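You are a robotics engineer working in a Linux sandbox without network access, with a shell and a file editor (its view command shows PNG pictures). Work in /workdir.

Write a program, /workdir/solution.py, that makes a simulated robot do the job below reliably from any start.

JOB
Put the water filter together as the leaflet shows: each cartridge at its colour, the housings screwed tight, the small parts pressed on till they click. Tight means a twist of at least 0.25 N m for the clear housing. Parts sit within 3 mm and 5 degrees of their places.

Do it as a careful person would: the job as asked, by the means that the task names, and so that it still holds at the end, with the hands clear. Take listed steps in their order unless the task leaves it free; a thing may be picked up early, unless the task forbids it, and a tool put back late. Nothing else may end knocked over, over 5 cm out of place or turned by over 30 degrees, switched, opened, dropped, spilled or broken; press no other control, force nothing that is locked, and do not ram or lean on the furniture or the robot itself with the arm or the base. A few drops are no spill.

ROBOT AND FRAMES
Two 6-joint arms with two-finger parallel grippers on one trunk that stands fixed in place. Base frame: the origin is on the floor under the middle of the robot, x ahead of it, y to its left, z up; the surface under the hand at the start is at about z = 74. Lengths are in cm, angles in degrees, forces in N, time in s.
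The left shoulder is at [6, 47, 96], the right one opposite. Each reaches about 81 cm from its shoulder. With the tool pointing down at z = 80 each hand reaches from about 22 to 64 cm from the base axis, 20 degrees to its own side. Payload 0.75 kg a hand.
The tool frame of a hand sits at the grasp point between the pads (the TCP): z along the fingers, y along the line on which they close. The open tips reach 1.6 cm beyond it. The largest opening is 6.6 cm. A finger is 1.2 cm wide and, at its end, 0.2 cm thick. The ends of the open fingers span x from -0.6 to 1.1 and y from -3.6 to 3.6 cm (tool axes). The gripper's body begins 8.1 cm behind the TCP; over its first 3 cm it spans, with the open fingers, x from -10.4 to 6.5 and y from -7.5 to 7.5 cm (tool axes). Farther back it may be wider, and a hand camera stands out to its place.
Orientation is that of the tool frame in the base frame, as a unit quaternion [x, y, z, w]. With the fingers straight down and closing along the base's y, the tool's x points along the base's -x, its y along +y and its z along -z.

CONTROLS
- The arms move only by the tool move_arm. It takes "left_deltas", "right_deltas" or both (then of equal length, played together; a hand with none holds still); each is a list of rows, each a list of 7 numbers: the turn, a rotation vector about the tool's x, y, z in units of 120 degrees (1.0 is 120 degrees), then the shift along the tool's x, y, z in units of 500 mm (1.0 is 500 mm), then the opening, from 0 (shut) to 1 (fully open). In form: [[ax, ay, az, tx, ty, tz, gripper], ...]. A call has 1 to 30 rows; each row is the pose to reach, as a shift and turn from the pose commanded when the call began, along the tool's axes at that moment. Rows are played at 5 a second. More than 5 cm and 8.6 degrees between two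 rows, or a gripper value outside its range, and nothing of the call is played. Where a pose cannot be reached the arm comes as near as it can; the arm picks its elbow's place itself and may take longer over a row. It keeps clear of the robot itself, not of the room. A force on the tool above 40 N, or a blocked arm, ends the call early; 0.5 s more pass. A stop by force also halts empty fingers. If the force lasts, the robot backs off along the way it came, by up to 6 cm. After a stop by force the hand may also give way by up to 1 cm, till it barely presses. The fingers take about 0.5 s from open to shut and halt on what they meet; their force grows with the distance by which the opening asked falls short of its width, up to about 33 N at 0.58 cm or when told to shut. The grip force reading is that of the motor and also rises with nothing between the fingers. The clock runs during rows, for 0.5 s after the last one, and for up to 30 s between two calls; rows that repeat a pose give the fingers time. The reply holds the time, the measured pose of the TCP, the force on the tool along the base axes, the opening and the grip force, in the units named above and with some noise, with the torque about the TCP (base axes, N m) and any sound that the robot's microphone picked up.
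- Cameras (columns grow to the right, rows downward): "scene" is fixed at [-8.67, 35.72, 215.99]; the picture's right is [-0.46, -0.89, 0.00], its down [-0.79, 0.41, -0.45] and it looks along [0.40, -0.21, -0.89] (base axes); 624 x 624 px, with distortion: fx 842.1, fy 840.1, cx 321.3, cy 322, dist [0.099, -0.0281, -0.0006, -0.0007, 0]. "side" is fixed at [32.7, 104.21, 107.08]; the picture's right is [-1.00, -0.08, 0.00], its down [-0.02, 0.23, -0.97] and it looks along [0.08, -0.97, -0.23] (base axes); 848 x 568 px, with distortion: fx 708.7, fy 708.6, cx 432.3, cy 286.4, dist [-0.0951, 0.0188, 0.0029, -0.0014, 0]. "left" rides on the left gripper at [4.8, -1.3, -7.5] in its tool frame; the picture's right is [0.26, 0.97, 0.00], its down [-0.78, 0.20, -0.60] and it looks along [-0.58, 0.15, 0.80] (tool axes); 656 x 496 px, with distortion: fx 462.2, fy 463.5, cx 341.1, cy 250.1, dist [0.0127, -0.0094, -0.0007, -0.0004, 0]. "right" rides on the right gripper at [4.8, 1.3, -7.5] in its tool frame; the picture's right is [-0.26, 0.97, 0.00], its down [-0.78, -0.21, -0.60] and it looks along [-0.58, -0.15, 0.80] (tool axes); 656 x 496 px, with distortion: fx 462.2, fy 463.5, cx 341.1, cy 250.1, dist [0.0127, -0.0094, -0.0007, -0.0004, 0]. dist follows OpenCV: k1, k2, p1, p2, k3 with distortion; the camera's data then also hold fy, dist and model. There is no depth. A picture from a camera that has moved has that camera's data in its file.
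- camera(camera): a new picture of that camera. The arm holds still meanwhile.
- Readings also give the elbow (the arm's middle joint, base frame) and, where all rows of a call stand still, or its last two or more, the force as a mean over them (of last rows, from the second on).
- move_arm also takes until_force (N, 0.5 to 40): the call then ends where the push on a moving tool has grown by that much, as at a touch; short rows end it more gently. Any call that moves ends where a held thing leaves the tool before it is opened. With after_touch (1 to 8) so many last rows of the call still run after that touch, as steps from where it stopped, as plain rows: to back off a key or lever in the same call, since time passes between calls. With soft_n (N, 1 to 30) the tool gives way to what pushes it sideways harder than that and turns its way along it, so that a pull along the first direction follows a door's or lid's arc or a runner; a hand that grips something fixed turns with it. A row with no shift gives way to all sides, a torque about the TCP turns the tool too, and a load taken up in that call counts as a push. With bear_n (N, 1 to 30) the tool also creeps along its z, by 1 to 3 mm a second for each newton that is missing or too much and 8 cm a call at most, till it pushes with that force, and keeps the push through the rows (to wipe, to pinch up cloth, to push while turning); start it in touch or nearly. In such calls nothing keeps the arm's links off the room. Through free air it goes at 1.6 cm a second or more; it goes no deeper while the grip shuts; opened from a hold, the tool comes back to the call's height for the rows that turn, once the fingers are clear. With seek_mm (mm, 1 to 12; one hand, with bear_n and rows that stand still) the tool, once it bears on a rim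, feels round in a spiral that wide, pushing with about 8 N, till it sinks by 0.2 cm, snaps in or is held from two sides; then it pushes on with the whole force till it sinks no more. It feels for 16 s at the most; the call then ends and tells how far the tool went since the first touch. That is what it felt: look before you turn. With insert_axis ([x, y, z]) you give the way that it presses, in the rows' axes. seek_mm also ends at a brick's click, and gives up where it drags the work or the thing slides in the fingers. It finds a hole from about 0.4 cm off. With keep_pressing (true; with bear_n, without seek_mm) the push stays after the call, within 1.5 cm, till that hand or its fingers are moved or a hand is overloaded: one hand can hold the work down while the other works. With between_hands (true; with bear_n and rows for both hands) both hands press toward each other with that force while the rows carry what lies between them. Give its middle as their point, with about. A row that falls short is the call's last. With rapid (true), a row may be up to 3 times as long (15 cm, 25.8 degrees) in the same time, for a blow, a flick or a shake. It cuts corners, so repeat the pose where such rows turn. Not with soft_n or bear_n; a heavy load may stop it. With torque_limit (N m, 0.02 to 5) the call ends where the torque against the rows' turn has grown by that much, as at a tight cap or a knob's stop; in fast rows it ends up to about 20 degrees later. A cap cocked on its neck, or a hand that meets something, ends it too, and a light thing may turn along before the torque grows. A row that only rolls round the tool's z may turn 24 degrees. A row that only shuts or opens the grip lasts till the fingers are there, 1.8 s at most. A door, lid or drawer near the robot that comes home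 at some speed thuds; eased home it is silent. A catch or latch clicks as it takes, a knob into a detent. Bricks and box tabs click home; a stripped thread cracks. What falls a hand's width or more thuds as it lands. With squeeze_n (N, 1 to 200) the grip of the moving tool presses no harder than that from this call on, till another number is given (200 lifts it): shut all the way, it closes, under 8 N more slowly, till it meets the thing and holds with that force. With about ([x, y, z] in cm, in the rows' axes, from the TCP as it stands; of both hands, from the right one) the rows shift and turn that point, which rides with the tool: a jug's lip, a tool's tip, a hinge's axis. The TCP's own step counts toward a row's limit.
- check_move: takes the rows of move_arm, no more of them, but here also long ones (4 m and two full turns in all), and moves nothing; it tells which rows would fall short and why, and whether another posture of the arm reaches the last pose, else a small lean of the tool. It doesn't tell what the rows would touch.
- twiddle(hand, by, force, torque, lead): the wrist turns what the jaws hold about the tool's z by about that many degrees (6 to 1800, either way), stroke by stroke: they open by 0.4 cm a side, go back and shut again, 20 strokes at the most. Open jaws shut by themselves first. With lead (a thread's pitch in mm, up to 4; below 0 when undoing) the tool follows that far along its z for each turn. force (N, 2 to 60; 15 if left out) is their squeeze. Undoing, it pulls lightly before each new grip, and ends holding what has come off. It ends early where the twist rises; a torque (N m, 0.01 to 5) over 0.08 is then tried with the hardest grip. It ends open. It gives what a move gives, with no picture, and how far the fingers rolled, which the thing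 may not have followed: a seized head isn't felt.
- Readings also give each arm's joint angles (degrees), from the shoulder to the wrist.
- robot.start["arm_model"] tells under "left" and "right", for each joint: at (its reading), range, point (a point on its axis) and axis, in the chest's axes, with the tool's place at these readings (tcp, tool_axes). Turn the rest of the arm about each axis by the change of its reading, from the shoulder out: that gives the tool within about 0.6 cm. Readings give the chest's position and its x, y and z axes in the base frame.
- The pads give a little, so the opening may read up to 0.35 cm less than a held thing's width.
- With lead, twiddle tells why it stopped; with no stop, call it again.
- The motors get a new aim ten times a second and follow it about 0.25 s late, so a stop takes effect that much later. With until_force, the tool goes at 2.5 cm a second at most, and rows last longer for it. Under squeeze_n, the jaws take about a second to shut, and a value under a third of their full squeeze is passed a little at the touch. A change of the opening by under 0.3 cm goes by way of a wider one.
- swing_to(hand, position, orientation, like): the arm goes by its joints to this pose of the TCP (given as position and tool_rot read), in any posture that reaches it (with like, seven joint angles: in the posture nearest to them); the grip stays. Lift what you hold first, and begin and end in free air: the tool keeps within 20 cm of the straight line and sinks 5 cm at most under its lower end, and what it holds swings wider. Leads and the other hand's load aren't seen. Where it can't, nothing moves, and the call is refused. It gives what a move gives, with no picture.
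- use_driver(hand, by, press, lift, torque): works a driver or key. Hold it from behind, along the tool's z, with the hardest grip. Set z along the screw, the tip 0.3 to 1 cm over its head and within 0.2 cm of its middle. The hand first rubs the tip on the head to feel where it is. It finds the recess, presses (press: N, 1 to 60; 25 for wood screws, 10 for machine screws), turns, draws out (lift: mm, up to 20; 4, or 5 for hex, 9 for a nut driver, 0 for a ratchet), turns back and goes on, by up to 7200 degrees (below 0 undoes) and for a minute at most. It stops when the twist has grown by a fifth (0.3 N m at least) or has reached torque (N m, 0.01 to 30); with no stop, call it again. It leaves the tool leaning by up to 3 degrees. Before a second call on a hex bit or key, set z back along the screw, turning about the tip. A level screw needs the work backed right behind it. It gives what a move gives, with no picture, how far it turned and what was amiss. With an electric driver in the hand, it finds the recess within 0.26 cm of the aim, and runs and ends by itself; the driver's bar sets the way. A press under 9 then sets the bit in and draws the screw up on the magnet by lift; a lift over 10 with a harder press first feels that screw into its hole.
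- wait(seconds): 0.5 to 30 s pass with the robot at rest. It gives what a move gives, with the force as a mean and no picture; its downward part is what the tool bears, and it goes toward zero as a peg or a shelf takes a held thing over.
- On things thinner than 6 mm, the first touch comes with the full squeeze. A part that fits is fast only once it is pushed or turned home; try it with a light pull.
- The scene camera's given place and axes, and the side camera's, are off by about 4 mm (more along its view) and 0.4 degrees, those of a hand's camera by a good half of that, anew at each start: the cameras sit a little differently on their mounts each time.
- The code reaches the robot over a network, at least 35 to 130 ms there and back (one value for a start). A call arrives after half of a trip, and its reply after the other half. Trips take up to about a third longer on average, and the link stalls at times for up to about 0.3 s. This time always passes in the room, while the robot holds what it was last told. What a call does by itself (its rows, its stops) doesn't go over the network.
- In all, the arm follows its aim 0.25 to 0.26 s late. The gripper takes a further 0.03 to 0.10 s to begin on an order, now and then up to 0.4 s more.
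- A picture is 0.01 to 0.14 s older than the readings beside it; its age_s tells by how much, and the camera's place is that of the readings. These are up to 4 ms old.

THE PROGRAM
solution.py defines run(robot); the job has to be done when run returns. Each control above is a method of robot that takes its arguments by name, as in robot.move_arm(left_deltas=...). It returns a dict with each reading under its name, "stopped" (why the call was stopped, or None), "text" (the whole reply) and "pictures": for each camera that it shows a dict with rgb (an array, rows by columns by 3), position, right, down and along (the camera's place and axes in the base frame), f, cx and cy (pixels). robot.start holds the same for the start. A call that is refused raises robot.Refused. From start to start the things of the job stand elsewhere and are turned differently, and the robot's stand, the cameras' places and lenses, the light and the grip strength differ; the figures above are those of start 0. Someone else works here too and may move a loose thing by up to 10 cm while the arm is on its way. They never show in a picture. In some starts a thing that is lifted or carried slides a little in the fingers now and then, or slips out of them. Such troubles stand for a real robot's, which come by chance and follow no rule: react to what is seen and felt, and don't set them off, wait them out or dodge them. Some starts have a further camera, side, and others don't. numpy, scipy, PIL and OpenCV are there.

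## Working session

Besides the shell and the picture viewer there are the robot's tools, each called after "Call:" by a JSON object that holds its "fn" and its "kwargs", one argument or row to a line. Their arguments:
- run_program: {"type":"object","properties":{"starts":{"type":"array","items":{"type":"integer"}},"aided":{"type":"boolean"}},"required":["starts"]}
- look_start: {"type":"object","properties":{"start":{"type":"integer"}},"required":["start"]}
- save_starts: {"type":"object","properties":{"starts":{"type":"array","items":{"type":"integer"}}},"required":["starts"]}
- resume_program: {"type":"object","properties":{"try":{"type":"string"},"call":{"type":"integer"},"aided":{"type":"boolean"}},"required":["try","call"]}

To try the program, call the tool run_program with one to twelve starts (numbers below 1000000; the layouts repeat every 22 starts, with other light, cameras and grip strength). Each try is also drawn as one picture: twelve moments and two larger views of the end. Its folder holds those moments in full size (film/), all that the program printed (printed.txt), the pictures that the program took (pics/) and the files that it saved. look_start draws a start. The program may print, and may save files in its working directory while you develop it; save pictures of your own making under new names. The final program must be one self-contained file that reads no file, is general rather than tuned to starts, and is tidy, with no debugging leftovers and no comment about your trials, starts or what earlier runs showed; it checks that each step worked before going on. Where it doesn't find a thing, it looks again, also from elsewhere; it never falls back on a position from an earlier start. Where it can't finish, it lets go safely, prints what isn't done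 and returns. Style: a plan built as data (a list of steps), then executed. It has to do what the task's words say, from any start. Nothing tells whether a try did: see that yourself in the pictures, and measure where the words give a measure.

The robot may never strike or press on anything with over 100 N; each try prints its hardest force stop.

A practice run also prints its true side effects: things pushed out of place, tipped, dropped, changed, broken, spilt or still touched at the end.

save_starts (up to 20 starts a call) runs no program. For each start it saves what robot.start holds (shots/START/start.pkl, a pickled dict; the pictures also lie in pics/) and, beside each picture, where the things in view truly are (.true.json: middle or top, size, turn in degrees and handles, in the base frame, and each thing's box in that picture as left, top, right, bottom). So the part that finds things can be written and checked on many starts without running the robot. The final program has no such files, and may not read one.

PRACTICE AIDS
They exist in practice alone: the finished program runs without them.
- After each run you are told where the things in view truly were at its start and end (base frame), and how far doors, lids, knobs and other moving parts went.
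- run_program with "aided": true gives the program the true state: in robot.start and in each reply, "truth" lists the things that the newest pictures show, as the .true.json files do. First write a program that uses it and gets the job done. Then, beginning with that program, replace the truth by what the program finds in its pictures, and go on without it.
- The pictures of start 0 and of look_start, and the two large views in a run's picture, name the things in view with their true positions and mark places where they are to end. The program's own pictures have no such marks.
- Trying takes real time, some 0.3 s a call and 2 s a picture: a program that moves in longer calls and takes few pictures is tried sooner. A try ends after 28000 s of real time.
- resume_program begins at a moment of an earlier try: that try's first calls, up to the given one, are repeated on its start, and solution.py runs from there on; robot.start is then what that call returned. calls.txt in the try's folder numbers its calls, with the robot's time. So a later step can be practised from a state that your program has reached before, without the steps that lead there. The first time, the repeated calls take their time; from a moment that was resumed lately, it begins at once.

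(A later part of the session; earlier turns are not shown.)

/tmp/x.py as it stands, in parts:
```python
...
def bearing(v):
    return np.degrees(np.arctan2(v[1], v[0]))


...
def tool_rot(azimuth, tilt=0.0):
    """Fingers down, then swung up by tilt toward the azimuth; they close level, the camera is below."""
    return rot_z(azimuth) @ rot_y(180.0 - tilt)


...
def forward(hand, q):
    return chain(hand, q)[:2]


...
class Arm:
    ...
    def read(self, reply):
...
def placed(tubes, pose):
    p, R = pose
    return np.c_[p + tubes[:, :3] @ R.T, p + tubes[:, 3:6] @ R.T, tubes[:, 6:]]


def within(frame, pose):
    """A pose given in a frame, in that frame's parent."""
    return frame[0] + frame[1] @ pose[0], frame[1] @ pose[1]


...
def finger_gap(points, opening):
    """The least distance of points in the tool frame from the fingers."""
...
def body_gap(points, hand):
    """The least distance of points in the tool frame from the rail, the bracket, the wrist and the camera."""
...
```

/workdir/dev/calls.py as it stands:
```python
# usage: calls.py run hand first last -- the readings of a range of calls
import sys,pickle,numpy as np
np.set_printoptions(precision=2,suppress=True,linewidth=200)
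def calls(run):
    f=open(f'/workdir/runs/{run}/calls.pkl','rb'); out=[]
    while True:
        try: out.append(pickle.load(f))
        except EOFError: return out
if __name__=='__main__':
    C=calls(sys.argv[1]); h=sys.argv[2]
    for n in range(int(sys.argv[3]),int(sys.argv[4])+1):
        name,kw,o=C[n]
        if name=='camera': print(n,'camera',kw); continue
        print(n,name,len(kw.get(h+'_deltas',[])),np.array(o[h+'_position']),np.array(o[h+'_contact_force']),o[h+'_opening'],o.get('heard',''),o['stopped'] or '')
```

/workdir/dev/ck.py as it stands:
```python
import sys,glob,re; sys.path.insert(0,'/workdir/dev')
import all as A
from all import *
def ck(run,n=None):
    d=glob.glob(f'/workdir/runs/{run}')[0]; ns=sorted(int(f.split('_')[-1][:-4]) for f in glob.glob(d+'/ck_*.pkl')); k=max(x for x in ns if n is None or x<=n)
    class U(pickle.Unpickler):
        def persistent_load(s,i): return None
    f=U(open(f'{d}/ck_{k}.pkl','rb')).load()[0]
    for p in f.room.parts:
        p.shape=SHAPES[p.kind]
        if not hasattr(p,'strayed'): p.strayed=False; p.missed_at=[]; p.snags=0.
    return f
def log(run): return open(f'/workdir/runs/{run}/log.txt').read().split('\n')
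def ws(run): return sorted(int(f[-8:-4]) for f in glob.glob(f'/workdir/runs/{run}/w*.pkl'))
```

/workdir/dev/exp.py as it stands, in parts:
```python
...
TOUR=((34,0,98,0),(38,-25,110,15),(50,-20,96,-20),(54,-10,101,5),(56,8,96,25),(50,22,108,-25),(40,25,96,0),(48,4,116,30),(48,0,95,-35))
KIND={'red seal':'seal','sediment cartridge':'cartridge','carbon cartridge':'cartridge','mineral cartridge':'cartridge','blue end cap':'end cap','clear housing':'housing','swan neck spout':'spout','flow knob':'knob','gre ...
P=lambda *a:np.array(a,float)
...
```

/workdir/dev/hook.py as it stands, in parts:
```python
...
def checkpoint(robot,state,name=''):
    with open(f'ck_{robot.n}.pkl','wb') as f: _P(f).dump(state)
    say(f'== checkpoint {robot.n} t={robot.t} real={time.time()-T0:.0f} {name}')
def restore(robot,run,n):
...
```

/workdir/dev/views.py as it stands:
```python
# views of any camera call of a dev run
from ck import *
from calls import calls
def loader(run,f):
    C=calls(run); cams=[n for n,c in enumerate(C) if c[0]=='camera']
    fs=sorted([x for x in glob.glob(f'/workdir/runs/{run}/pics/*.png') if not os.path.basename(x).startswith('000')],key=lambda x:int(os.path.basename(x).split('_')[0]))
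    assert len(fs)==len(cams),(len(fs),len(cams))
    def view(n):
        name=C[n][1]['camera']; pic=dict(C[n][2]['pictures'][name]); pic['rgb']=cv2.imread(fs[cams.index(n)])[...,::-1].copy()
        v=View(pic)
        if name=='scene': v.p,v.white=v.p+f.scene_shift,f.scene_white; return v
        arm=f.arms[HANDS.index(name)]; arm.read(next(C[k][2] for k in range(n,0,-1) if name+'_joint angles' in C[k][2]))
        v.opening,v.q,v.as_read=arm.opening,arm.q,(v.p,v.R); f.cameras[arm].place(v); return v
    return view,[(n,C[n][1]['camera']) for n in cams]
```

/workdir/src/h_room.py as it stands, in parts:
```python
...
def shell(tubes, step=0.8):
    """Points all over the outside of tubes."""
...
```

View /workdir/pics/s.png

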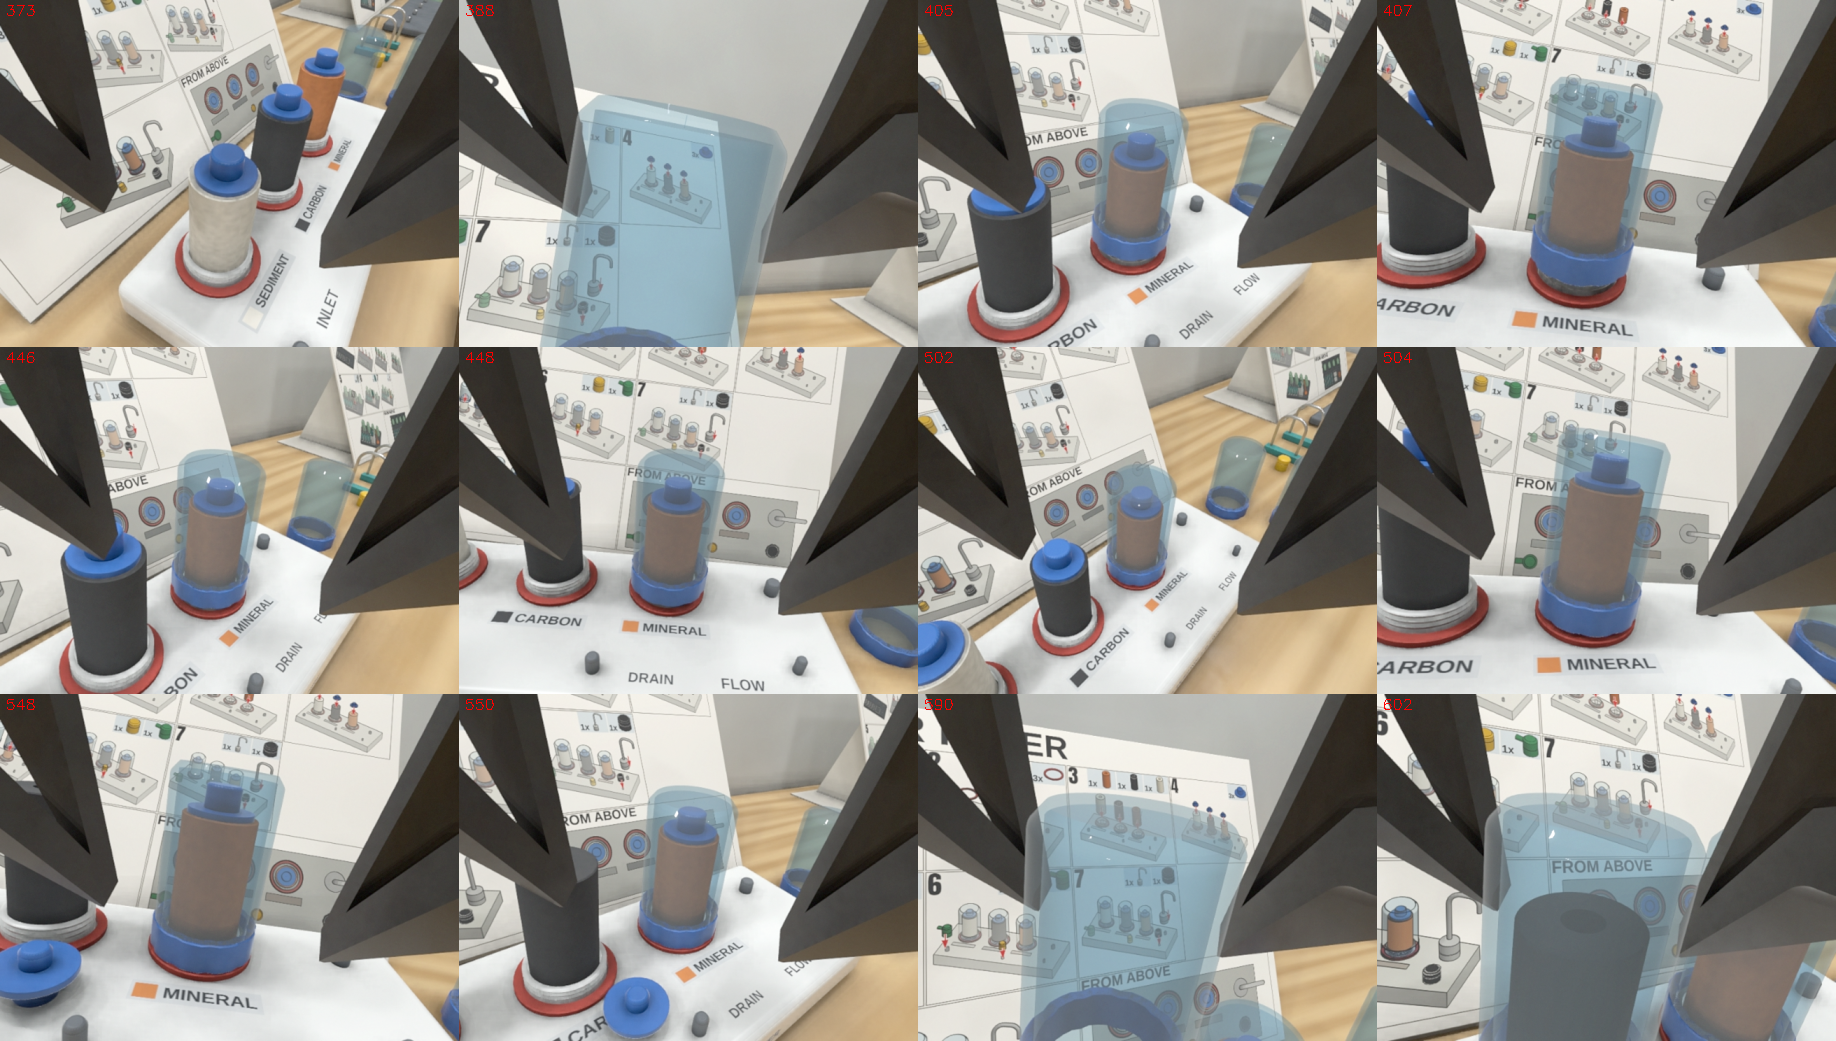

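```bash
cd /workdir; awk '$1>=504 && $1<=550' runs/036_start228/log.txt | cut -c1-170; dev/py dev/calls.py 036_start228 left 502 550; cat src/a_kin.py src/b_arm.py
```

```text
 504 base [-0.03 -0.02 0.06] 0.49 0.64
 504 seated clear housing [0.06 0.06 0.20] [0.03 0.13 -0.00] 0.65 0.46
 504 turning range 7.88 left 7.20 41 (340 300)
 508 stroke True 40 [-0.06 0.17 0.07] [62.55 3.72 85.18] [-4.70 2.60 3.20] [0.04 0.11 0.05] 5.47
 513 stroke True 39 [0.02 0.03 0.23] [62.56 3.73 85.15] [-2.40 0.80 1.90] [-0.25 -0.02 0.08] 5.48
 518 stroke True 39 [-0.00 0.02 0.03] [62.58 3.73 85.11] [-3.70 1.60 1.50] [-0.25 -0.02 0.07] 5.50
 523 stroke True 39 [-0.03 0.03 0.13] [62.58 3.71 85.08] [0.30 -2.10 1.70] [-0.12 0.11 0.06] 5.45
 528 stroke True 40 [0.05 0.06 0.19] [62.57 3.70 85.04] [-4.90 2.50 3.30] [-0.24 -0.06 0.07] 5.43
 533 stroke True 40 [0.01 0.07 0.08] [62.60 3.71 85.00] [-4.70 2.40 2.90] [-0.09 -0.04 0.07] 5.49
 538 stroke False 26 [-0.01 0.00 -0.01] [62.62 3.72 84.97] [0.70 -0.70 5.50] [0.21 0.14 -0.21] 5.51
 543 stroke False 3 [-0.21 0.07 -0.23] [62.62 3.71 84.94] [-0.90 2.50 -3.70] [-0.14 0.05 -0.32] 5.52
 550 base [0.10 -0.01 -0.01] -0.25 0.58
 550 seated clear housing [0.01 0.05 -0.03] [0.16 0.18 0.00] 0.61 0.42
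 550 pick clear housing [55.13 -18.68 73.75] right 7.20 26 310 5.25 False
502 camera {'camera': 'left'}
503 move_arm 15 [54.43  5.41 85.78] [-3.   3.5  1.4] 6.63  
504 camera {'camera': 'left'}
505 move_arm 3 [59.64  4.71 89.18] [-3.1  3.3  0.2] 6.63  
506 move_arm 8 [62.1   3.7  86.13] [-5.9  4.3  0.5] 6.63  
507 move_arm 1 [62.1   3.63 86.12] [-6.8  4.1  7. ] 5.47  
508 move_arm 8 [62.07  3.92 85.61] [-4.7  2.6  3.2] 5.47  
509 move_arm 2 [62.06  3.93 85.61] [ 3.6 -3.   0.5] 5.47  
510 move_arm 1 [61.96  3.98 85.54] [-4.5  4.1 -0.2] 6.6  
511 move_arm 8 [62.12  3.44 86.26] [-3.5  3.2  1.3] 6.6  
512 move_arm 1 [62.24  3.58 86.24] [-5.5  2.9  8.1] 5.48  
513 move_arm 8 [62.16  3.78 85.74] [-2.4  0.8  1.9] 5.48  
514 move_arm 3 [62.15  3.78 85.74] [ 3.3 -2.3  0.8] 5.48  
515 move_arm 1 [62.05  3.84 85.65] [-3.7  2.9 -0.4] 6.58  
516 move_arm 8 [62.09  3.41 86.07] [-5.5  5.4  0.3] 6.58  
517 move_arm 1 [62.25  3.58 85.99] [-3.5  2.5  6.3] 5.5  
518 move_arm 8 [62.16  3.77 85.5 ] [-3.7  1.6  1.5] 5.5  
519 move_arm 2 [62.16  3.77 85.51] [-2.4  0.7  0.1] 5.5  
520 move_arm 1 [62.15  3.79 85.51] [ 2.5 -0.9  0.8] 6.6  
521 move_arm 8 [62.12  3.44 86.08] [-4.   4.1  0.8] 6.6  
522 move_arm 1 [62.25  3.55 86.07] [-7.5  5.1  6.3] 5.45  
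523 move_arm 8 [62.11  3.76 85.57] [ 0.3 -2.1  1.7] 5.45  
524 move_arm 2 [62.14  3.76 85.55] [ 5.5 -3.2  3.3] 5.45  
525 move_arm 1 [62.08  3.88 85.14] [ 4.  -1.8  0.4] 6.59  
526 move_arm 8 [62.06  3.4  86.1 ] [-4.8  4.8  0.7] 6.59  
527 move_arm 1 [62.22  3.57 86.13] [-5.7  5.9  1.2] 5.43  
528 move_arm 8 [62.2   3.79 85.59] [-4.9  2.5  3.3] 5.43  
529 move_arm 2 [62.19  3.79 85.59] [-3.7  1.7  0.4] 5.43  
530 move_arm 1 [62.24  3.74 85.83] [-6.1  3.4  0.7] 6.61  
531 move_arm 8 [62.09  3.46 85.94] [-5.   4.5  0.2] 6.61  
532 move_arm 1 [62.21  3.58 85.94] [-3.5  3.4  3.3] 5.49  
533 move_arm 8 [62.19  3.8  85.45] [-4.7  2.4  2.9] 5.49  
534 move_arm 2 [62.18  3.8  85.45] [-2.6  1.2  0.3] 5.49  
535 move_arm 1 [62.12  3.84 85.54] [-1.9  1.9  0.6] 6.57  
536 move_arm 8 [62.12  3.45 85.89] [-2.   2.4  2.1] 6.57  
537 move_arm 1 [62.23  3.6  85.91] [-3.8  5.1  0.6] 5.49  
538 move_arm 8 [62.17  3.66 85.47] [ 0.7 -0.7  5.5] 5.51  stopped in row 7 (left hand): the torque grew by the amount asked; the commanded pose is now the measured one
539 move_arm 2 [62.18  3.65 85.48] [-1.   1.   6.2] 5.49  
540 move_arm 1 [62.11  3.71 85.26] [ 2.  -1.4  1. ] 6.6  
541 move_arm 6 [62.14  3.51 85.54] [-3.7  3.2  0.8] 6.6  
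542 move_arm 1 [62.2  3.6 85.5] [-4.7  2.6  6.4] 5.52  
543 move_arm 8 [62.07  3.64 85.54] [-0.9  2.5 -3.7] 5.52  stopped in row 3 (left hand): the torque grew by the amount asked; the commanded pose is now the measured one
544 move_arm 2 [62.1   3.63 85.53] [-4.7  6.   2.2] 5.52  
545 move_arm 1 [62.07  3.69 85.23] [ 2.  -1.   0.5] 6.61  
546 move_arm 6 [59.74  4.68 87.68] [ 6.2 -4.6 -1.9] 6.61  
547 move_arm 3 [54.52  3.36 85.1 ] [ 5.  -4.1 -1.2] 6.61  
548 camera {'camera': 'left'}
549 move_arm 8 [53.74 11.49 88.85] [ 4.6 -3.1 -1.5] 6.61  
550 camera {'camera': 'left'}
"""Puts the water filter together as its leaflet shows.

The arms first calibrate their joints and cameras and find the base and all parts. The plan is a list of steps, one
for each seat. For each step a part is measured from close by, taken, measured again in the fingers, carried (by
way of the table where it must change hands or holds), put on and checked. After any trouble the robot looks again.
"""
import collections
import contextlib
import copy
import functools
import itertools

import cv2
import numpy as np
from scipy.linalg import block_diag
from scipy.sparse import coo_matrix
from scipy.sparse.csgraph import connected_components
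from scipy.spatial import cKDTree
from scipy.spatial.transform import Rotation

# ---------------------------------------------------------------- kinematics
# Lengths are in cm, angles in degrees, forces in N. A pose is (position, rotation matrix).

TABLE = 74.0
UP = np.array([0.0, 0.0, 1.0])
ORIGIN = (np.zeros(3), np.eye(3))
HANDS = ("left", "right")
UPPER_ARM, ARM_CRANK, FOREARM, TOOL_LENGTH = 30.594, 11.31, 30.0, 20.0
JOINT_LOW = np.array([-150.0, -60.0, 22.0, -160.0, 8.0, -165.0])
JOINT_HIGH = np.array([150.0, 68.0, 160.0, 160.0, 122.0, 165.0])
JOINT_STOP = np.array([170.0, 69.8, 168.0, 170.0, 126.0, 169.8])
JOINT_STIFFNESS = np.array([43.0, 265.0, 227.0, 10.0, 37.0, 10.4])  # N m per rad
FULL_OPENING = 6.6


def rot_z(a):
    c, s = np.cos(np.radians(a)), np.sin(np.radians(a))
    return np.array([[c, -s, 0], [s, c, 0], [0, 0, 1]])


def rot_y(a):
    c, s = np.cos(np.radians(a)), np.sin(np.radians(a))
    return np.array([[c, 0, s], [0, 1, 0], [-s, 0, c]])


def rot_vec(v):
    return cv2.Rodrigues(np.radians(np.asarray(v, float)))[0]


def turn_of(R):
    return Rotation.from_matrix(R).as_rotvec(degrees=True)


def norm(v):
    return np.linalg.norm(v, axis=-1)


def wrap(a):
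    return (a + 180.0) % 360.0 - 180.0


def bearing(v):
    return np.degrees(np.arctan2(v[1], v[0]))


def heading(a):
    return rot_z(a)[:, 0]


def tool_rot(azimuth, tilt=0.0):
    """Fingers down, then swung up by tilt toward the azimuth; they close level, the camera is below."""
    return rot_z(azimuth) @ rot_y(180.0 - tilt)


def shoulder(hand):
    return np.array([6.0, 47.0 if hand == "left" else -47.0, 96.0])


def reach_to(points):
    """How far out from the nearer shoulder the points lie."""
    return np.min([norm((points - shoulder(hand))[..., :2]) for hand in HANDS], 0)


def chain(hand, q):
    """The tool's pose, and a point and the axis of each joint."""
    s = shoulder(hand)
    waist = rot_z(q[0])
    elbow = s + UPPER_ARM * (waist @ rot_y(q[1] + ARM_CRANK))[:, 2]
    fore = waist @ rot_y(q[1] + q[2])
    wrist = elbow + FOREARM * fore[:, 2]
    rolled = fore @ rot_z(q[3])
    bent = rolled @ rot_y(q[4])
    R = bent @ rot_z(q[5])
    points = np.array([s, s, elbow, wrist, wrist, wrist])
    axes = np.array([UP, waist[:, 1], waist[:, 1], fore[:, 2], rolled[:, 1], bent[:, 2]])
    return wrist + TOOL_LENGTH * R[:, 2], R, points, axes


def forward(hand, q):
    return chain(hand, q)[:2]


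def jacobian(hand, q):
    """Shift (cm) and turn (rad) of the tool for one radian of each joint."""
    p, _, points, axes = chain(hand, q)
    return np.vstack([np.cross(axes, p - points).T, axes.T])


def inverse(hand, p, R):
    """Joint angles for a pose or for a stack of poses; NaN where the arm is too short."""
    x, y, z = np.moveaxis(p - TOOL_LENGTH * R[..., 2] - shoulder(hand), -1, 0)
    cosine = (x * x + y * y + z * z - UPPER_ARM ** 2 - FOREARM ** 2) / (2 * UPPER_ARM * FOREARM)
    bend, waist = np.arccos(np.where(np.abs(cosine) <= 1, cosine, np.nan)), np.arctan2(y, x)
    lean = np.arctan2(np.hypot(x, y), z) - np.arctan2(FOREARM * np.sin(bend), UPPER_ARM + FOREARM * cosine)
    c0, s0, c, s = np.cos(waist), np.sin(waist), np.cos(lean + bend), np.sin(lean + bend)
    M = np.moveaxis([[c0 * c, s0 * c, -s], [-s0, c0, 0 * c], [c0 * s, s0 * s, c]], (0, 1), (-2, -1)) @ R
    angles = [waist, lean, bend, np.arctan2(M[..., 1, 2], M[..., 0, 2]), np.arccos(np.clip(M[..., 2, 2], -1, 1)),
              np.arctan2(M[..., 2, 1], -M[..., 2, 0])]
    return np.degrees(np.stack(angles, -1)) + [0, -ARM_CRANK, ARM_CRANK, 0, 0, 0]


def strain(q):
    """How awkward postures are: stretched, near the joints' limits or twisted; infinite out of range."""
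    near = np.maximum(1 - np.minimum(q - JOINT_LOW, JOINT_HIGH - q) / [15, 5, 16, 30, 16, 30], 0)
    stretched = np.maximum(52 - q[..., 2], 0) / 14
    cost = 2 * (near ** 2).sum(-1) + stretched ** 2 + 0.4 * np.sin(np.radians(q[..., 3])) ** 2
    return np.where(((q >= JOINT_LOW) & (q <= JOINT_HIGH)).all(-1), cost, np.inf)


class Trouble(Exception):
    """A step did not work as it should."""


# ---------------------------------------------------------------- one arm

class Arm:
    """Moves one arm in true poses: the joints' zero errors, their sag and their friction are allowed for."""

    def __init__(self, robot, hand):
        self.robot, self.hand = robot, hand
        self.offset = np.zeros(6)  # true joint angles less their readings
        self.bias = np.zeros(6)  # what the model of sag and friction has been seen to miss hereabouts
        self.way = np.zeros(6)  # the side from which each joint last arrived
        self.heard = ""
        self.stopped = False  # a stop leaves the command known only roughly, till the next swing
        self.read(robot.start)
        self.aim = self.q.copy()
        self.grip = 1.0

    def read(self, reply):
        j = reply[self.hand + "_joint angles"]
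        side = -1.0 if self.hand == "left" else 1.0
        q = np.array([side * j[0], j[1], j[3], side * j[4], j[5], side * j[6]])
        J = np.radians(jacobian(self.hand, q)[:3])
        miss = np.array(reply[self.hand + "_position"]) - forward(self.hand, q)[0]
        self.q = q + J.T @ np.linalg.solve(J @ J.T + 0.1 * np.eye(3), miss)
        self.opening = reply[self.hand + "_opening"]
        self.force = np.array(reply[self.hand + "_contact_force"])
        self.torque = np.array(reply[self.hand + "_torque"])

    @property
    def pose(self):
        return forward(self.hand, self.q + self.offset)

    def solve(self, p, R):
        """The readings at which the tool truly has this pose, or None if they are out of range."""
        q = inverse(self.hand, np.asarray(p, float), R) - self.offset
        return q if np.all(q >= JOINT_LOW - 1.5) and np.all(q <= JOINT_HIGH + 1.5) else None

    def aim_for(self, q, way):
        """The aim that brings the joints to q against gravity and friction."""
        out = norm((chain(self.hand, q)[2][3] - shoulder(self.hand))[:2])
        sag = np.array([0, 0.0265 * out, 0.35, 0, 0.004 * out, 0])
        slack = np.array([0.17, 0.2 + 0.0125 * out, 0.32, 0.13, 0.12, 0.08])
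        return q - sag + way * slack + self.bias

    def swing(self, p, R):
        """Goes through free air to a pose as read, after which the command is known exactly."""
        self.read(self.robot.swing_to(hand=self.hand, position=[float(v) for v in p],
                                      orientation=Rotation.from_matrix(R).as_quat().tolist()))
        self.aim, self.bias, self.stopped = inverse(self.hand, p, R), np.zeros(6), False

    def send(self, aims, grip=None, **options):
        """Plays a row for each set of joint aims, more where they lie far apart; tells if all were played."""
        self.grip = self.grip if grip is None else grip
        steps, last = [], self.aim
        for aim in aims:
            aim = np.minimum(aim, JOINT_STOP)
            steps += self.arc(last, aim, 4.8, 8.2)
            last = aim
        for k in range(0, len(steps), 30):
            p0, R0 = forward(self.hand, self.aim)
            poses = [forward(self.hand, aim) for aim in steps[k:k + 30]]
            rows = [[float(v) for v in (*turn_of(R0.T @ R) / 120, *R0.T @ (p - p0) / 50, self.grip)]
                    for p, R in poses]
            reply = self.robot.move_arm(**{self.hand + "_deltas": rows}, **options)
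            self.read(reply)
            self.heard += str(reply.get("heard", ""))
            if reply["stopped"] or "out of reach" in reply["text"]:
                self.bias, self.stopped = np.zeros(6), True
                self.aim = self.aim_for(self.q, 0)
                return False
            self.aim = steps[k:k + 30][-1]
        return True

    def follow(self, path, rest=0, push=(0, 0, 0), **options):
        """Follows a list of joint readings, a row each, with the aim kept ahead by the friction and the push."""
        aims, last = [], self.q
        for q in path:
            self.way = np.clip(0.5 * self.way + (q - last) / 0.12, -1, 1)
            aims.append(self.aim_for(q, self.way) + self.lead(q, push))
            last = q
        return self.send(aims + aims[-1:] * rest, **options)

    def line(self, start, end, step=3.8, turn=6.5):
        """Joint readings along a straight line between two poses, or None if it leaves the arm's reach."""
        (p0, R0), (p1, R1) = start, end
        v = turn_of(R0.T @ R1)
        count = int(np.ceil(max(norm(p1 - p0) / step, norm(v) / turn, 1)))
        path = [self.solve(p0 + (p1 - p0) * t, R0 @ rot_vec(v * t)) for t in np.arange(1, count + 1) / count]
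        return None if any(q is None for q in path) else path

    def arc(self, q0, q1, step=3.8, turn=6.5):
        """Joint readings that run evenly from one posture to another."""
        marks = np.linspace(0, 1, 2 + int(np.abs(q1 - q0).max() / 4))
        poses = [forward(self.hand, q0 + (q1 - q0) * t) for t in marks]
        least = np.abs(q1 - q0).max() / (len(marks) - 1) / (1.8 * turn) + 1e-6
        cost = [max(norm(b[0] - a[0]) / step, norm(turn_of(a[1].T @ b[1])) / turn, least)
                for a, b in itertools.pairwise(poses)]
        done = np.r_[0, np.cumsum(cost)]
        count = int(np.ceil(done[-1]))
        return [q0 + (q1 - q0) * t for t in np.interp(np.arange(1, count + 1) / count * done[-1], done, marks)]

    def error(self, p, R):
        here, turned = self.pose
        return p - here, turn_of(R @ turned.T)

    def settle(self, p, R, across=0.09, height=0.2, tries=4):
        """Corrects the pose in free air till it is within the tolerances."""
        q = self.solve(p, R)
        for _ in range(tries):
            shift, turn = self.error(p, R)
            if q is None or norm(shift[:2]) < across and abs(shift[2]) < height and norm(turn) < 1.0:
                return
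            miss = q - self.q
            self.bias = np.clip(self.bias + 0.5 * miss, -0.8, 0.8)
            self.way = np.where(np.abs(miss) > 0.1, np.sign(miss), self.way)
            if not self.send([self.aim_for(q, self.way)] * 2):
                raise Trouble("the arm was stopped")

    def lead(self, q, force):
        """The lead of the joints' aims with which the tool pushes with this force."""
        torques = jacobian(self.hand, q + self.offset)[:3].T @ np.asarray(force, float) / 100
        return np.degrees(torques / JOINT_STIFFNESS)

    def press(self, q, force):
        """Presses down with a force, with the joints aimed at q."""
        self.way = np.sign(self.lead(q, -UP)) * [0, 1, 1, 0, 1, 0]
        return self.send([self.aim_for(q, self.way) + self.lead(q, -force * share * UP) for share in (0.7, 1, 1, 1)])

    def relax(self, force=0.0):
        """Eases a push off by small steps, so that nothing is jerked up, till it presses down with this force."""
        self.way = np.sign(self.lead(self.q, -UP)) * [0, 0.6, 0.6, 0, 0.6, 0]
        self.send(self.arc(self.aim, self.aim_for(self.q, self.way) + self.lead(self.q, -force * UP), 0.5, 1.0))

    def clicked(self):
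        """Whether a part was heard to click home, and not to come off since."""
        return self.heard.rfind("snap") > self.heard.rfind("pop")

    def set_grip(self, width, **options):
        self.send([self.aim], min(width / FULL_OPENING, 1.0), **options)
```

```bash
cd /workdir; cat > /tmp/t.py <<'E'
from views import *
run='036_start228'
f=ck(run,550); room=f.room; arm=f.arms[0]
C=calls(run)
cap=[p for p in room.parts if p.kind=='end cap' and p.step.at==(-3.5,2.5)][0]
car=[p for p in room.parts if p.kind=='cartridge' and p.step.at==(-3.5,2.5)][0]
P=shell(placed(cap.shape,within(room.base,cap.seat)),0.3); Q=shell(placed(car.shape,within(room.base,car.seat)),0.3)
print(within(room.base,cap.seat)[0])
last=None
for n in range(503,550):
    name,kw,o=C[n]
    if name=='camera': continue
    arm.read(o); q=arm.q.copy()
    if last is not None:
        out=[]
        for t in np.linspace(0,1,9):
            p,R=forward('left',last+(q-last)*t+arm.offset)
            out.append((finger_gap((P-p)@R,arm.opening),body_gap((P-p)@R,'left'),finger_gap((Q-p)@R,arm.opening),body_gap((Q-p)@R,'left')))
        out=np.array(out); p,R=arm.pose
        print(n,len(kw['left_deltas']),'az',round(bearing(R[:,1])-90),'tilt',round(np.degrees(np.arccos(-R[2,2]))),p,'min',out.min(0),'end',out[-1],o.get('heard',''),q)
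    last=q
print(FINGER)
E
dev/py /tmp/t.py
```

```text
[62.09 12.2  84.32]
505 3 az -20 tilt 41 [59.8   4.92 88.95] min [2.83 9.   2.72 9.  ] end [2.96 9.   2.97 9.  ]  [-42.92  49.89  52.79  24.9   41.33 -32.  ]
506 8 az -20 tilt 41 [62.28  3.9  85.92] min [1.53 5.04 1.56 9.  ] end [1.53 5.04 1.56 9.  ]  [-42.01  59.73  39.62  22.8   43.85 -28.7 ]
507 1 az -20 tilt 40 [62.27  3.81 85.9 ] min [2.03 5.04 2.02 9.  ] end [2.11 5.05 2.09 9.  ]  [-42.06  60.31  38.31  22.41  44.95 -28.4 ]
508 8 az -60 tilt 41 [62.41  4.04 85.9 ] min [0.34 3.2  1.09 3.8 ] end [1.63 3.31 2.61 3.8 ]  [-33.16  62.21  34.6  -21.    48.84  40.1 ]
509 2 az -60 tilt 41 [62.4   4.04 85.9 ] min [1.63 3.31 2.6  3.8 ] end [1.63 3.32 2.6  3.81]  [-33.18  62.2   34.61 -20.9   48.86  40.  ]
510 1 az -60 tilt 40 [62.29  4.09 85.84] min [1.57 3.32 2.53 3.81] end [1.57 3.32 2.53 3.86]  [-33.19  62.26  34.42 -20.7   49.45  39.9 ]
511 8 az -20 tilt 41 [62.29  3.63 86.05] min [0.25 3.24 0.96 3.86] end [1.84 5.09 1.87 9.  ]  [-42.17  60.27  38.32  22.6   44.54 -28.5 ]
512 1 az -20 tilt 41 [62.42  3.77 86.02] min [2.17 5.04 2.18 9.  ] end [2.17 5.04 2.18 9.  ]  [-42.1   60.33  38.33  23.1   44.46 -28.8 ]
513 8 az -59 tilt 41 [62.5   3.9  86.03] min [0.49 3.28 1.26 3.85] end [1.79 3.41 2.78 3.85]  [-33.35  62.11  34.71 -20.59  48.15  39.5 ]
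514 3 az -59 tilt 41 [62.49  3.9  86.03] min [1.79 3.41 2.78 3.85] end [1.8  3.42 2.79 3.86]  [-33.34  62.18  34.54 -20.59  48.36  39.5 ]
515 1 az -59 tilt 40 [62.39  3.95 85.93] min [1.7  3.38 2.67 3.86] end [1.7  3.38 2.67 3.89]  [-33.35  62.2   34.51 -20.39  48.76  39.3 ]
516 8 az -20 tilt 41 [62.26  3.6  85.86] min [0.25 3.24 0.96 3.89] end [1.75 4.94 1.77 9.  ]  [-42.18  60.44  38.31  22.5   44.44 -28.3 ]
517 1 az -20 tilt 41 [62.43  3.78 85.77] min [2.   4.86 1.99 9.  ] end [2.   4.86 1.99 9.  ]  [-42.14  60.57  38.33  23.39  44.34 -29.2 ]
518 8 az -59 tilt 41 [62.5   3.89 85.79] min [0.24 3.07 1.03 3.71] end [1.58 3.2  2.59 3.71]  [-33.36  62.48  34.34 -20.49  48.35  39.5 ]
519 2 az -59 tilt 41 [62.49  3.89 85.8 ] min [1.58 3.2  2.59 3.71] end [1.61 3.23 2.61 3.73]  [-33.36  62.75  33.7  -20.29  48.93  39.3 ]
520 1 az -60 tilt 40 [62.48  3.9  85.8 ] min [1.61 3.23 2.61 3.72] end [1.61 3.24 2.62 3.72]  [-33.37  62.73  33.72 -20.19  48.95  39.4 ]
521 8 az -20 tilt 41 [62.3   3.63 85.87] min [0.21 3.14 0.94 3.72] end [1.72 4.93 1.74 9.  ]  [-42.18  60.36  38.54  22.8   44.17 -28.5 ]
522 1 az -20 tilt 41 [62.42  3.75 85.86] min [2.09 4.9  2.08 9.  ] end [2.09 4.9  2.08 9.  ]  [-42.08  60.45  38.41  23.    44.23 -28.6 ]
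523 8 az -59 tilt 41 [62.46  3.89 85.85] min [0.31 3.11 1.12 3.77] end [1.57 3.22 2.6  3.77]  [-33.4   61.81  35.72 -20.8   47.26  39.7 ]
524 2 az -59 tilt 41 [62.49  3.89 85.84] min [1.57 3.22 2.6  3.72] end [1.6  3.22 2.62 3.72]  [-33.35  62.24  34.83 -20.71  47.96  39.8 ]
525 1 az -59 tilt 41 [62.42  4.02 85.43] min [1.23 2.86 2.18 3.55] end [1.23 2.86 2.18 3.55]  [-33.34  62.22  35.49 -20.61  47.63  39.6 ]
526 8 az -20 tilt 41 [62.24  3.59 85.89] min [0.01 2.83 0.8  3.55] end [1.79 4.98 1.81 9.  ]  [-42.22  60.44  38.24  22.59  44.56 -28.3 ]
527 1 az -20 tilt 41 [62.41  3.76 85.91] min [2.15 4.98 2.14 9.  ] end [2.15 4.99 2.14 9.  ]  [-42.15  60.64  37.85  23.09  44.87 -28.9 ]
528 8 az -60 tilt 41 [62.53  3.91 85.88] min [0.39 3.16 1.16 3.7 ] end [1.68 3.28 2.69 3.7 ]  [-33.27  62.75  33.62 -20.59  48.95  39.8 ]
529 2 az -60 tilt 41 [62.52  3.9  85.88] min [1.68 3.28 2.69 3.7 ] end [1.69 3.29 2.7  3.7 ]  [-33.26  62.84  33.42 -20.59  49.15  39.9 ]
530 1 az -60 tilt 40 [62.56  3.85 86.12] min [1.69 3.29 2.7  3.7 ] end [2.   3.55 2.97 3.85]  [-33.28  63.29  31.99 -20.2   50.24  39.4 ]
531 8 az -20 tilt 41 [62.27  3.66 85.72] min [0.25 3.31 0.94 3.85] end [1.6  4.85 1.62 9.  ]  [-42.18  60.31  38.89  22.91  43.94 -28.6 ]
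532 1 az -20 tilt 41 [62.38  3.78 85.73] min [1.99 4.84 1.97 9.  ] end [1.99 4.84 1.97 9.  ]  [-42.08  60.57  38.32  22.9   44.43 -28.4 ]
533 8 az -60 tilt 41 [62.53  3.93 85.74] min [0.23 3.02 1.01 3.62] end [1.56 3.14 2.55 3.62]  [-33.29  62.61  34.19 -20.6   48.44  39.9 ]
534 2 az -60 tilt 41 [62.52  3.92 85.74] min [1.56 3.14 2.55 3.62] end [1.56 3.15 2.55 3.63]  [-33.29  62.64  34.11 -20.6   48.54  39.9 ]
535 1 az -60 tilt 40 [62.45  3.96 85.83] min [1.56 3.15 2.55 3.63] end [1.63 3.28 2.62 3.75]  [-33.29  62.64  33.81 -20.4   49.14  39.7 ]
536 8 az -20 tilt 41 [62.3   3.65 85.68] min [0.08 3.12 0.81 3.75] end [1.58 4.77 1.59 9.  ]  [-42.12  60.43  38.71  22.6   43.94 -28.5 ]
537 1 az -20 tilt 41 [62.42  3.78 85.69] min [1.94 4.77 1.93 9.  ] end [1.94 4.79 1.93 9.  ]  [-42.06  60.64  38.25  22.91  44.38 -28.8 ]
538 8 az -46 tilt 41 [62.5   3.84 85.6 ] min [0.63 3.36 1.39 4.57] end [1.01 3.36 1.95 4.58]  [-36.18  58.83  41.94  -8.2   39.86  19.7 ]
539 2 az -46 tilt 41 [62.51  3.83 85.61] min [0.99 3.36 1.93 4.58] end [0.99 3.37 1.93 4.59]  [-36.33  58.73  42.14  -7.4   39.57  18.4 ]
540 1 az -45 tilt 40 [62.43  3.9  85.39] min [0.67 3.17 1.58 4.4 ] end [0.67 3.17 1.58 4.4 ]  [-36.31  58.74  42.43  -7.5   39.55  17.9 ]
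541 6 az -19 tilt 41 [62.31  3.71 85.32] min [0.06 3.16 0.83 4.37] end [1.3  4.59 1.28 5.2 ]  [-42.19  61.06  38.02  23.    44.54 -30.2 ]
542 1 az -19 tilt 40 [62.38  3.79 85.28] min [1.72 4.57 1.68 5.19] end [1.72 4.57 1.68 5.19]  [-42.18  61.36  37.45  23.2   45.07 -30.4 ]
543 8 az -23 tilt 40 [62.26  3.84 85.37] min [1.57 4.4  1.59 5.16] end [1.57 4.4  1.59 5.16]  [-41.41  59.75  40.42  19.8   42.44 -24.3 ]
544 2 az -22 tilt 40 [62.29  3.82 85.35] min [1.57 4.4  1.59 5.16] end [1.6  4.41 1.6  5.17]  [-41.47  60.13  39.61  19.91  43.14 -24.6 ]
545 1 az -22 tilt 40 [62.25  3.89 85.05] min [0.86 4.23 0.89 4.89] end [0.86 4.23 0.89 4.89]  [-41.48  60.16  40.11  20.2   42.73 -25.6 ]
546 6 az -21 tilt 40 [59.91  4.89 87.49] min [0.86 4.23 0.89 4.89] end [2.3  9.   2.25 9.  ]  [-42.39  51.28  52.54  22.6   40.34 -29.5 ]
547 3 az -10 tilt 36 [54.58  3.58 84.76] min [2.3  9.   2.25 9.  ] end [6.37 9.   5.92 9.  ]  [-48.97  50.98  56.9   32.81  47.21 -52.1 ]
549 8 az -49 tilt 24 [53.89 11.44 88.93] min [3.35 9.   3.14 9.  ] end [3.92 9.   3.88 9.  ]  [-35.4   37.83  69.13  -4.8   50.55  20.3 ]
[[ 1.64 -0.19  0.79  0.    0.27]
 [-2.   -1.44  1.56  0.34  1.73]
 [-3.6  -2.    2.1   0.45  2.4 ]
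 [-4.8  -2.4   2.8   0.45  2.9 ]
 [-8.1  -2.4   2.8   0.45  3.  ]]
```

```bash
cd /workdir; cat > /tmp/t.py <<'E'
from views import *
import multiprocessing as mp
def one(run):
    L=log(run); out=[]
    cks=[(int(l.split()[2]),l) for l in L if l.startswith('== checkpoint')]
    C=calls(run)
    for (a,l),(b,_) in zip(cks,cks[1:]):
        if "'housing'" not in l: continue
        f=ck(run,a); g=ck(run,b); room=g.room
        at=eval(l[l.index('('):l.index(' mem')])[2]
        caps=[p for p in room.parts if p.kind in('end cap','cartridge') and p.seat and p.step.at!=at and not any(h.kind=='housing' and h.seat and h.step.at==p.step.at for h in room.parts)]
        if not caps: continue
        P=np.vstack([shell(placed(c.shape,within(room.base,c.seat)),0.3) for c in caps])
        tr=[x.split() for x in L if 'turning range' in x and a<=int(x[:4])<=b]
        best=(9,)
        for x in tr:
            arm=g.arms[HANDS.index(x[4])]; h,t=float(x[5]),float(x[6]); a1,a0=int(x[7][1:]),int(x[8][:-1])
            n0=int(x[0]); n1=min([int(y[:4]) for y in L if 'seated' in y and int(y[:4])>n0]+[b])
            zs=[]
            for n in range(n0+2,n1-5):
                name,kw,o=C[n]
                if name!='move_arm' or o[arm.hand+'_opening']<6.4: continue
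                arm.read(o); p,R=arm.pose; zs.append((p+R@[.3,0,.6 if h<8 else .9])[2])
            c=within(room.base,(np.r_[at,0],np.eye(3)))[0]
            if not zs: continue
            c[2]=min(zs); pad=np.array([.3,0,.6 if h<8 else .9])
            gs=[]
            for az in np.arange(a0,a1+1,2.):
                R=tool_rot(az,t); p=c-R@pad
                gs.append((finger_gap((P-p)@R,6.6),body_gap((P-p)@R,arm.hand)))
            gs=np.min(gs,0)
            best=min(best,(round(gs[0],2),round(gs[1],2),x[4],h,t,a1,a0,round(c[2]-room.base[0][2]-h,2),x[3]))
        out.append((best,run,at))
    return out
runs=[os.path.basename(r) for r in sorted(glob.glob('/workdir/runs/03[3-6]_*')) if os.path.exists(r+'/calls.pkl')]
with mp.Pool(8) as P: res=sum(P.map(one,runs),[])
print(len(runs),len(res))
for r in sorted(res,key=lambda r:r[0][0])[:40]: print(*r[0],r[1],r[2])
E
nproc; time dev/py /tmp/t.py
```

```text
2
30 60
-0.05 1.85 left 7.2 48.0 350 290 0.34 5.61 035_start181 (-12.0, 2.5)
0.07 2.6 right 7.2 41.0 60 20 -0.16 7.52 033_start141 (-12.0, 2.5)
0.11 2.47 left 7.2 41.0 350 290 -0.18 5.52 036_start233 (-3.5, 2.5)
0.16 2.78 left 7.2 41.0 360 300 -0.11 4.32 036_start231 (5.0, 2.5)
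0.17 2.52 left 7.2 41.0 350 290 -0.1 5.55 033_start151 (5.0, 2.5)
0.17 2.04 left 7.2 48.0 350 290 0.55 5.81 036_start225 (-12.0, 2.5)
0.18 1.99 left 7.2 48.0 350 290 0.56 5.59 035_start203 (-12.0, 2.5)
0.19 2.37 right 7.2 41.0 70 10 -0.13 4.95 033_start150 (-12.0, 2.5)
0.19 2.63 left 7.2 41.0 350 300 -0.07 5.66 036_start239 (5.0, 2.5)
0.22 2.31 right 7.2 41.0 70 0 -0.06 4.18 033_start148 (-3.5, 2.5)
0.26 2.52 left 7.2 41.0 350 290 -0.02 4.54 033_start136 (5.0, 2.5)
0.27 2.84 left 7.2 41.0 360 300 0.01 4.43 033_start143 (5.0, 2.5)
0.28 2.13 left 7.2 41.0 370 290 0.05 3.58 036_start228 (-3.5, 2.5)
0.29 2.62 right 7.2 41.0 70 0 0.03 3.81 033_start141 (-3.5, 2.5)
0.33 2.67 left 7.2 41.0 340 300 0.09 7.88 036_start228 (5.0, 2.5)
0.33 2.44 right 7.2 41.0 70 0 0.06 4.09 036_start236 (-3.5, 2.5)
0.36 2.9 left 7.2 41.0 350 300 0.11 6.73 033_start144 (5.0, 2.5)
0.38 2.71 left 7.2 41.0 360 290 0.12 4.08 033_start143 (-3.5, 2.5)
0.38 2.71 right 7.2 41.0 70 0 0.12 3.81 036_start229 (-3.5, 2.5)
0.44 1.07 left 7.2 41.0 350 280 0.06 4.29 035_start200 (-3.5, 2.5)
0.45 2.1 left 7.2 48.0 350 290 0.78 5.55 033_start137 (-12.0, 2.5)
0.49 2.79 left 7.2 41.0 360 290 0.19 3.91 033_start144 (-3.5, 2.5)
0.8 1.4 left 7.2 41.0 370 280 0.49 3.59 035_start203 (-3.5, 2.5)
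0.83 1.85 right 7.2 34.0 80 0 -0.18 3.21 033_start150 (-3.5, 2.5)
0.87 1.61 left 7.2 41.0 370 280 0.54 3.28 036_start239 (-3.5, 2.5)
0.93 2.86 left 7.2 34.0 360 290 0.01 3.70 036_start225 (-3.5, 2.5)
0.95 2.05 left 7.2 34.0 360 280 0.04 3.15 033_start136 (-3.5, 2.5)
0.96 1.44 left 7.2 41.0 350 280 0.61 4.32 035_start156 (-3.5, 2.5)
0.98 2.05 left 7.2 34.0 360 280 -0.01 3.23 035_start157 (-3.5, 2.5)
0.98 1.96 left 7.2 34.0 360 280 -0.05 3.29 035_start179 (-3.5, 2.5)
1.0 1.59 left 7.2 41.0 370 280 0.64 3.57 035_start159 (-3.5, 2.5)
1.01 2.08 left 7.2 34.0 360 280 -0.02 3.23 033_start135 (-3.5, 2.5)
1.05 2.1 left 7.2 34.0 360 280 0.05 3.19 035_start201 (-3.5, 2.5)
1.07 2.86 left 7.2 34.0 350 290 0.1 4.36 036_start244 (-3.5, 2.5)
1.08 1.51 left 7.2 41.0 350 280 0.74 4.40 035_start178 (-3.5, 2.5)
1.11 1.48 left 7.2 41.0 370 280 0.74 3.37 033_start137 (-3.5, 2.5)
1.11 2.83 left 7.2 34.0 350 290 0.13 4.37 036_start266 (-3.5, 2.5)
1.12 2.9 left 7.2 34.0 350 290 0.1 4.27 035_start222 (-3.5, 2.5)
1.13 2.07 left 7.2 34.0 360 280 0.1 3.40 036_start223 (-3.5, 2.5)
1.15 2.9 left 7.2 34.0 350 290 0.09 4.33 033_start134 (-3.5, 2.5)
real	0m3.400s
user	0m4.656s
sys	0m0.939s
```

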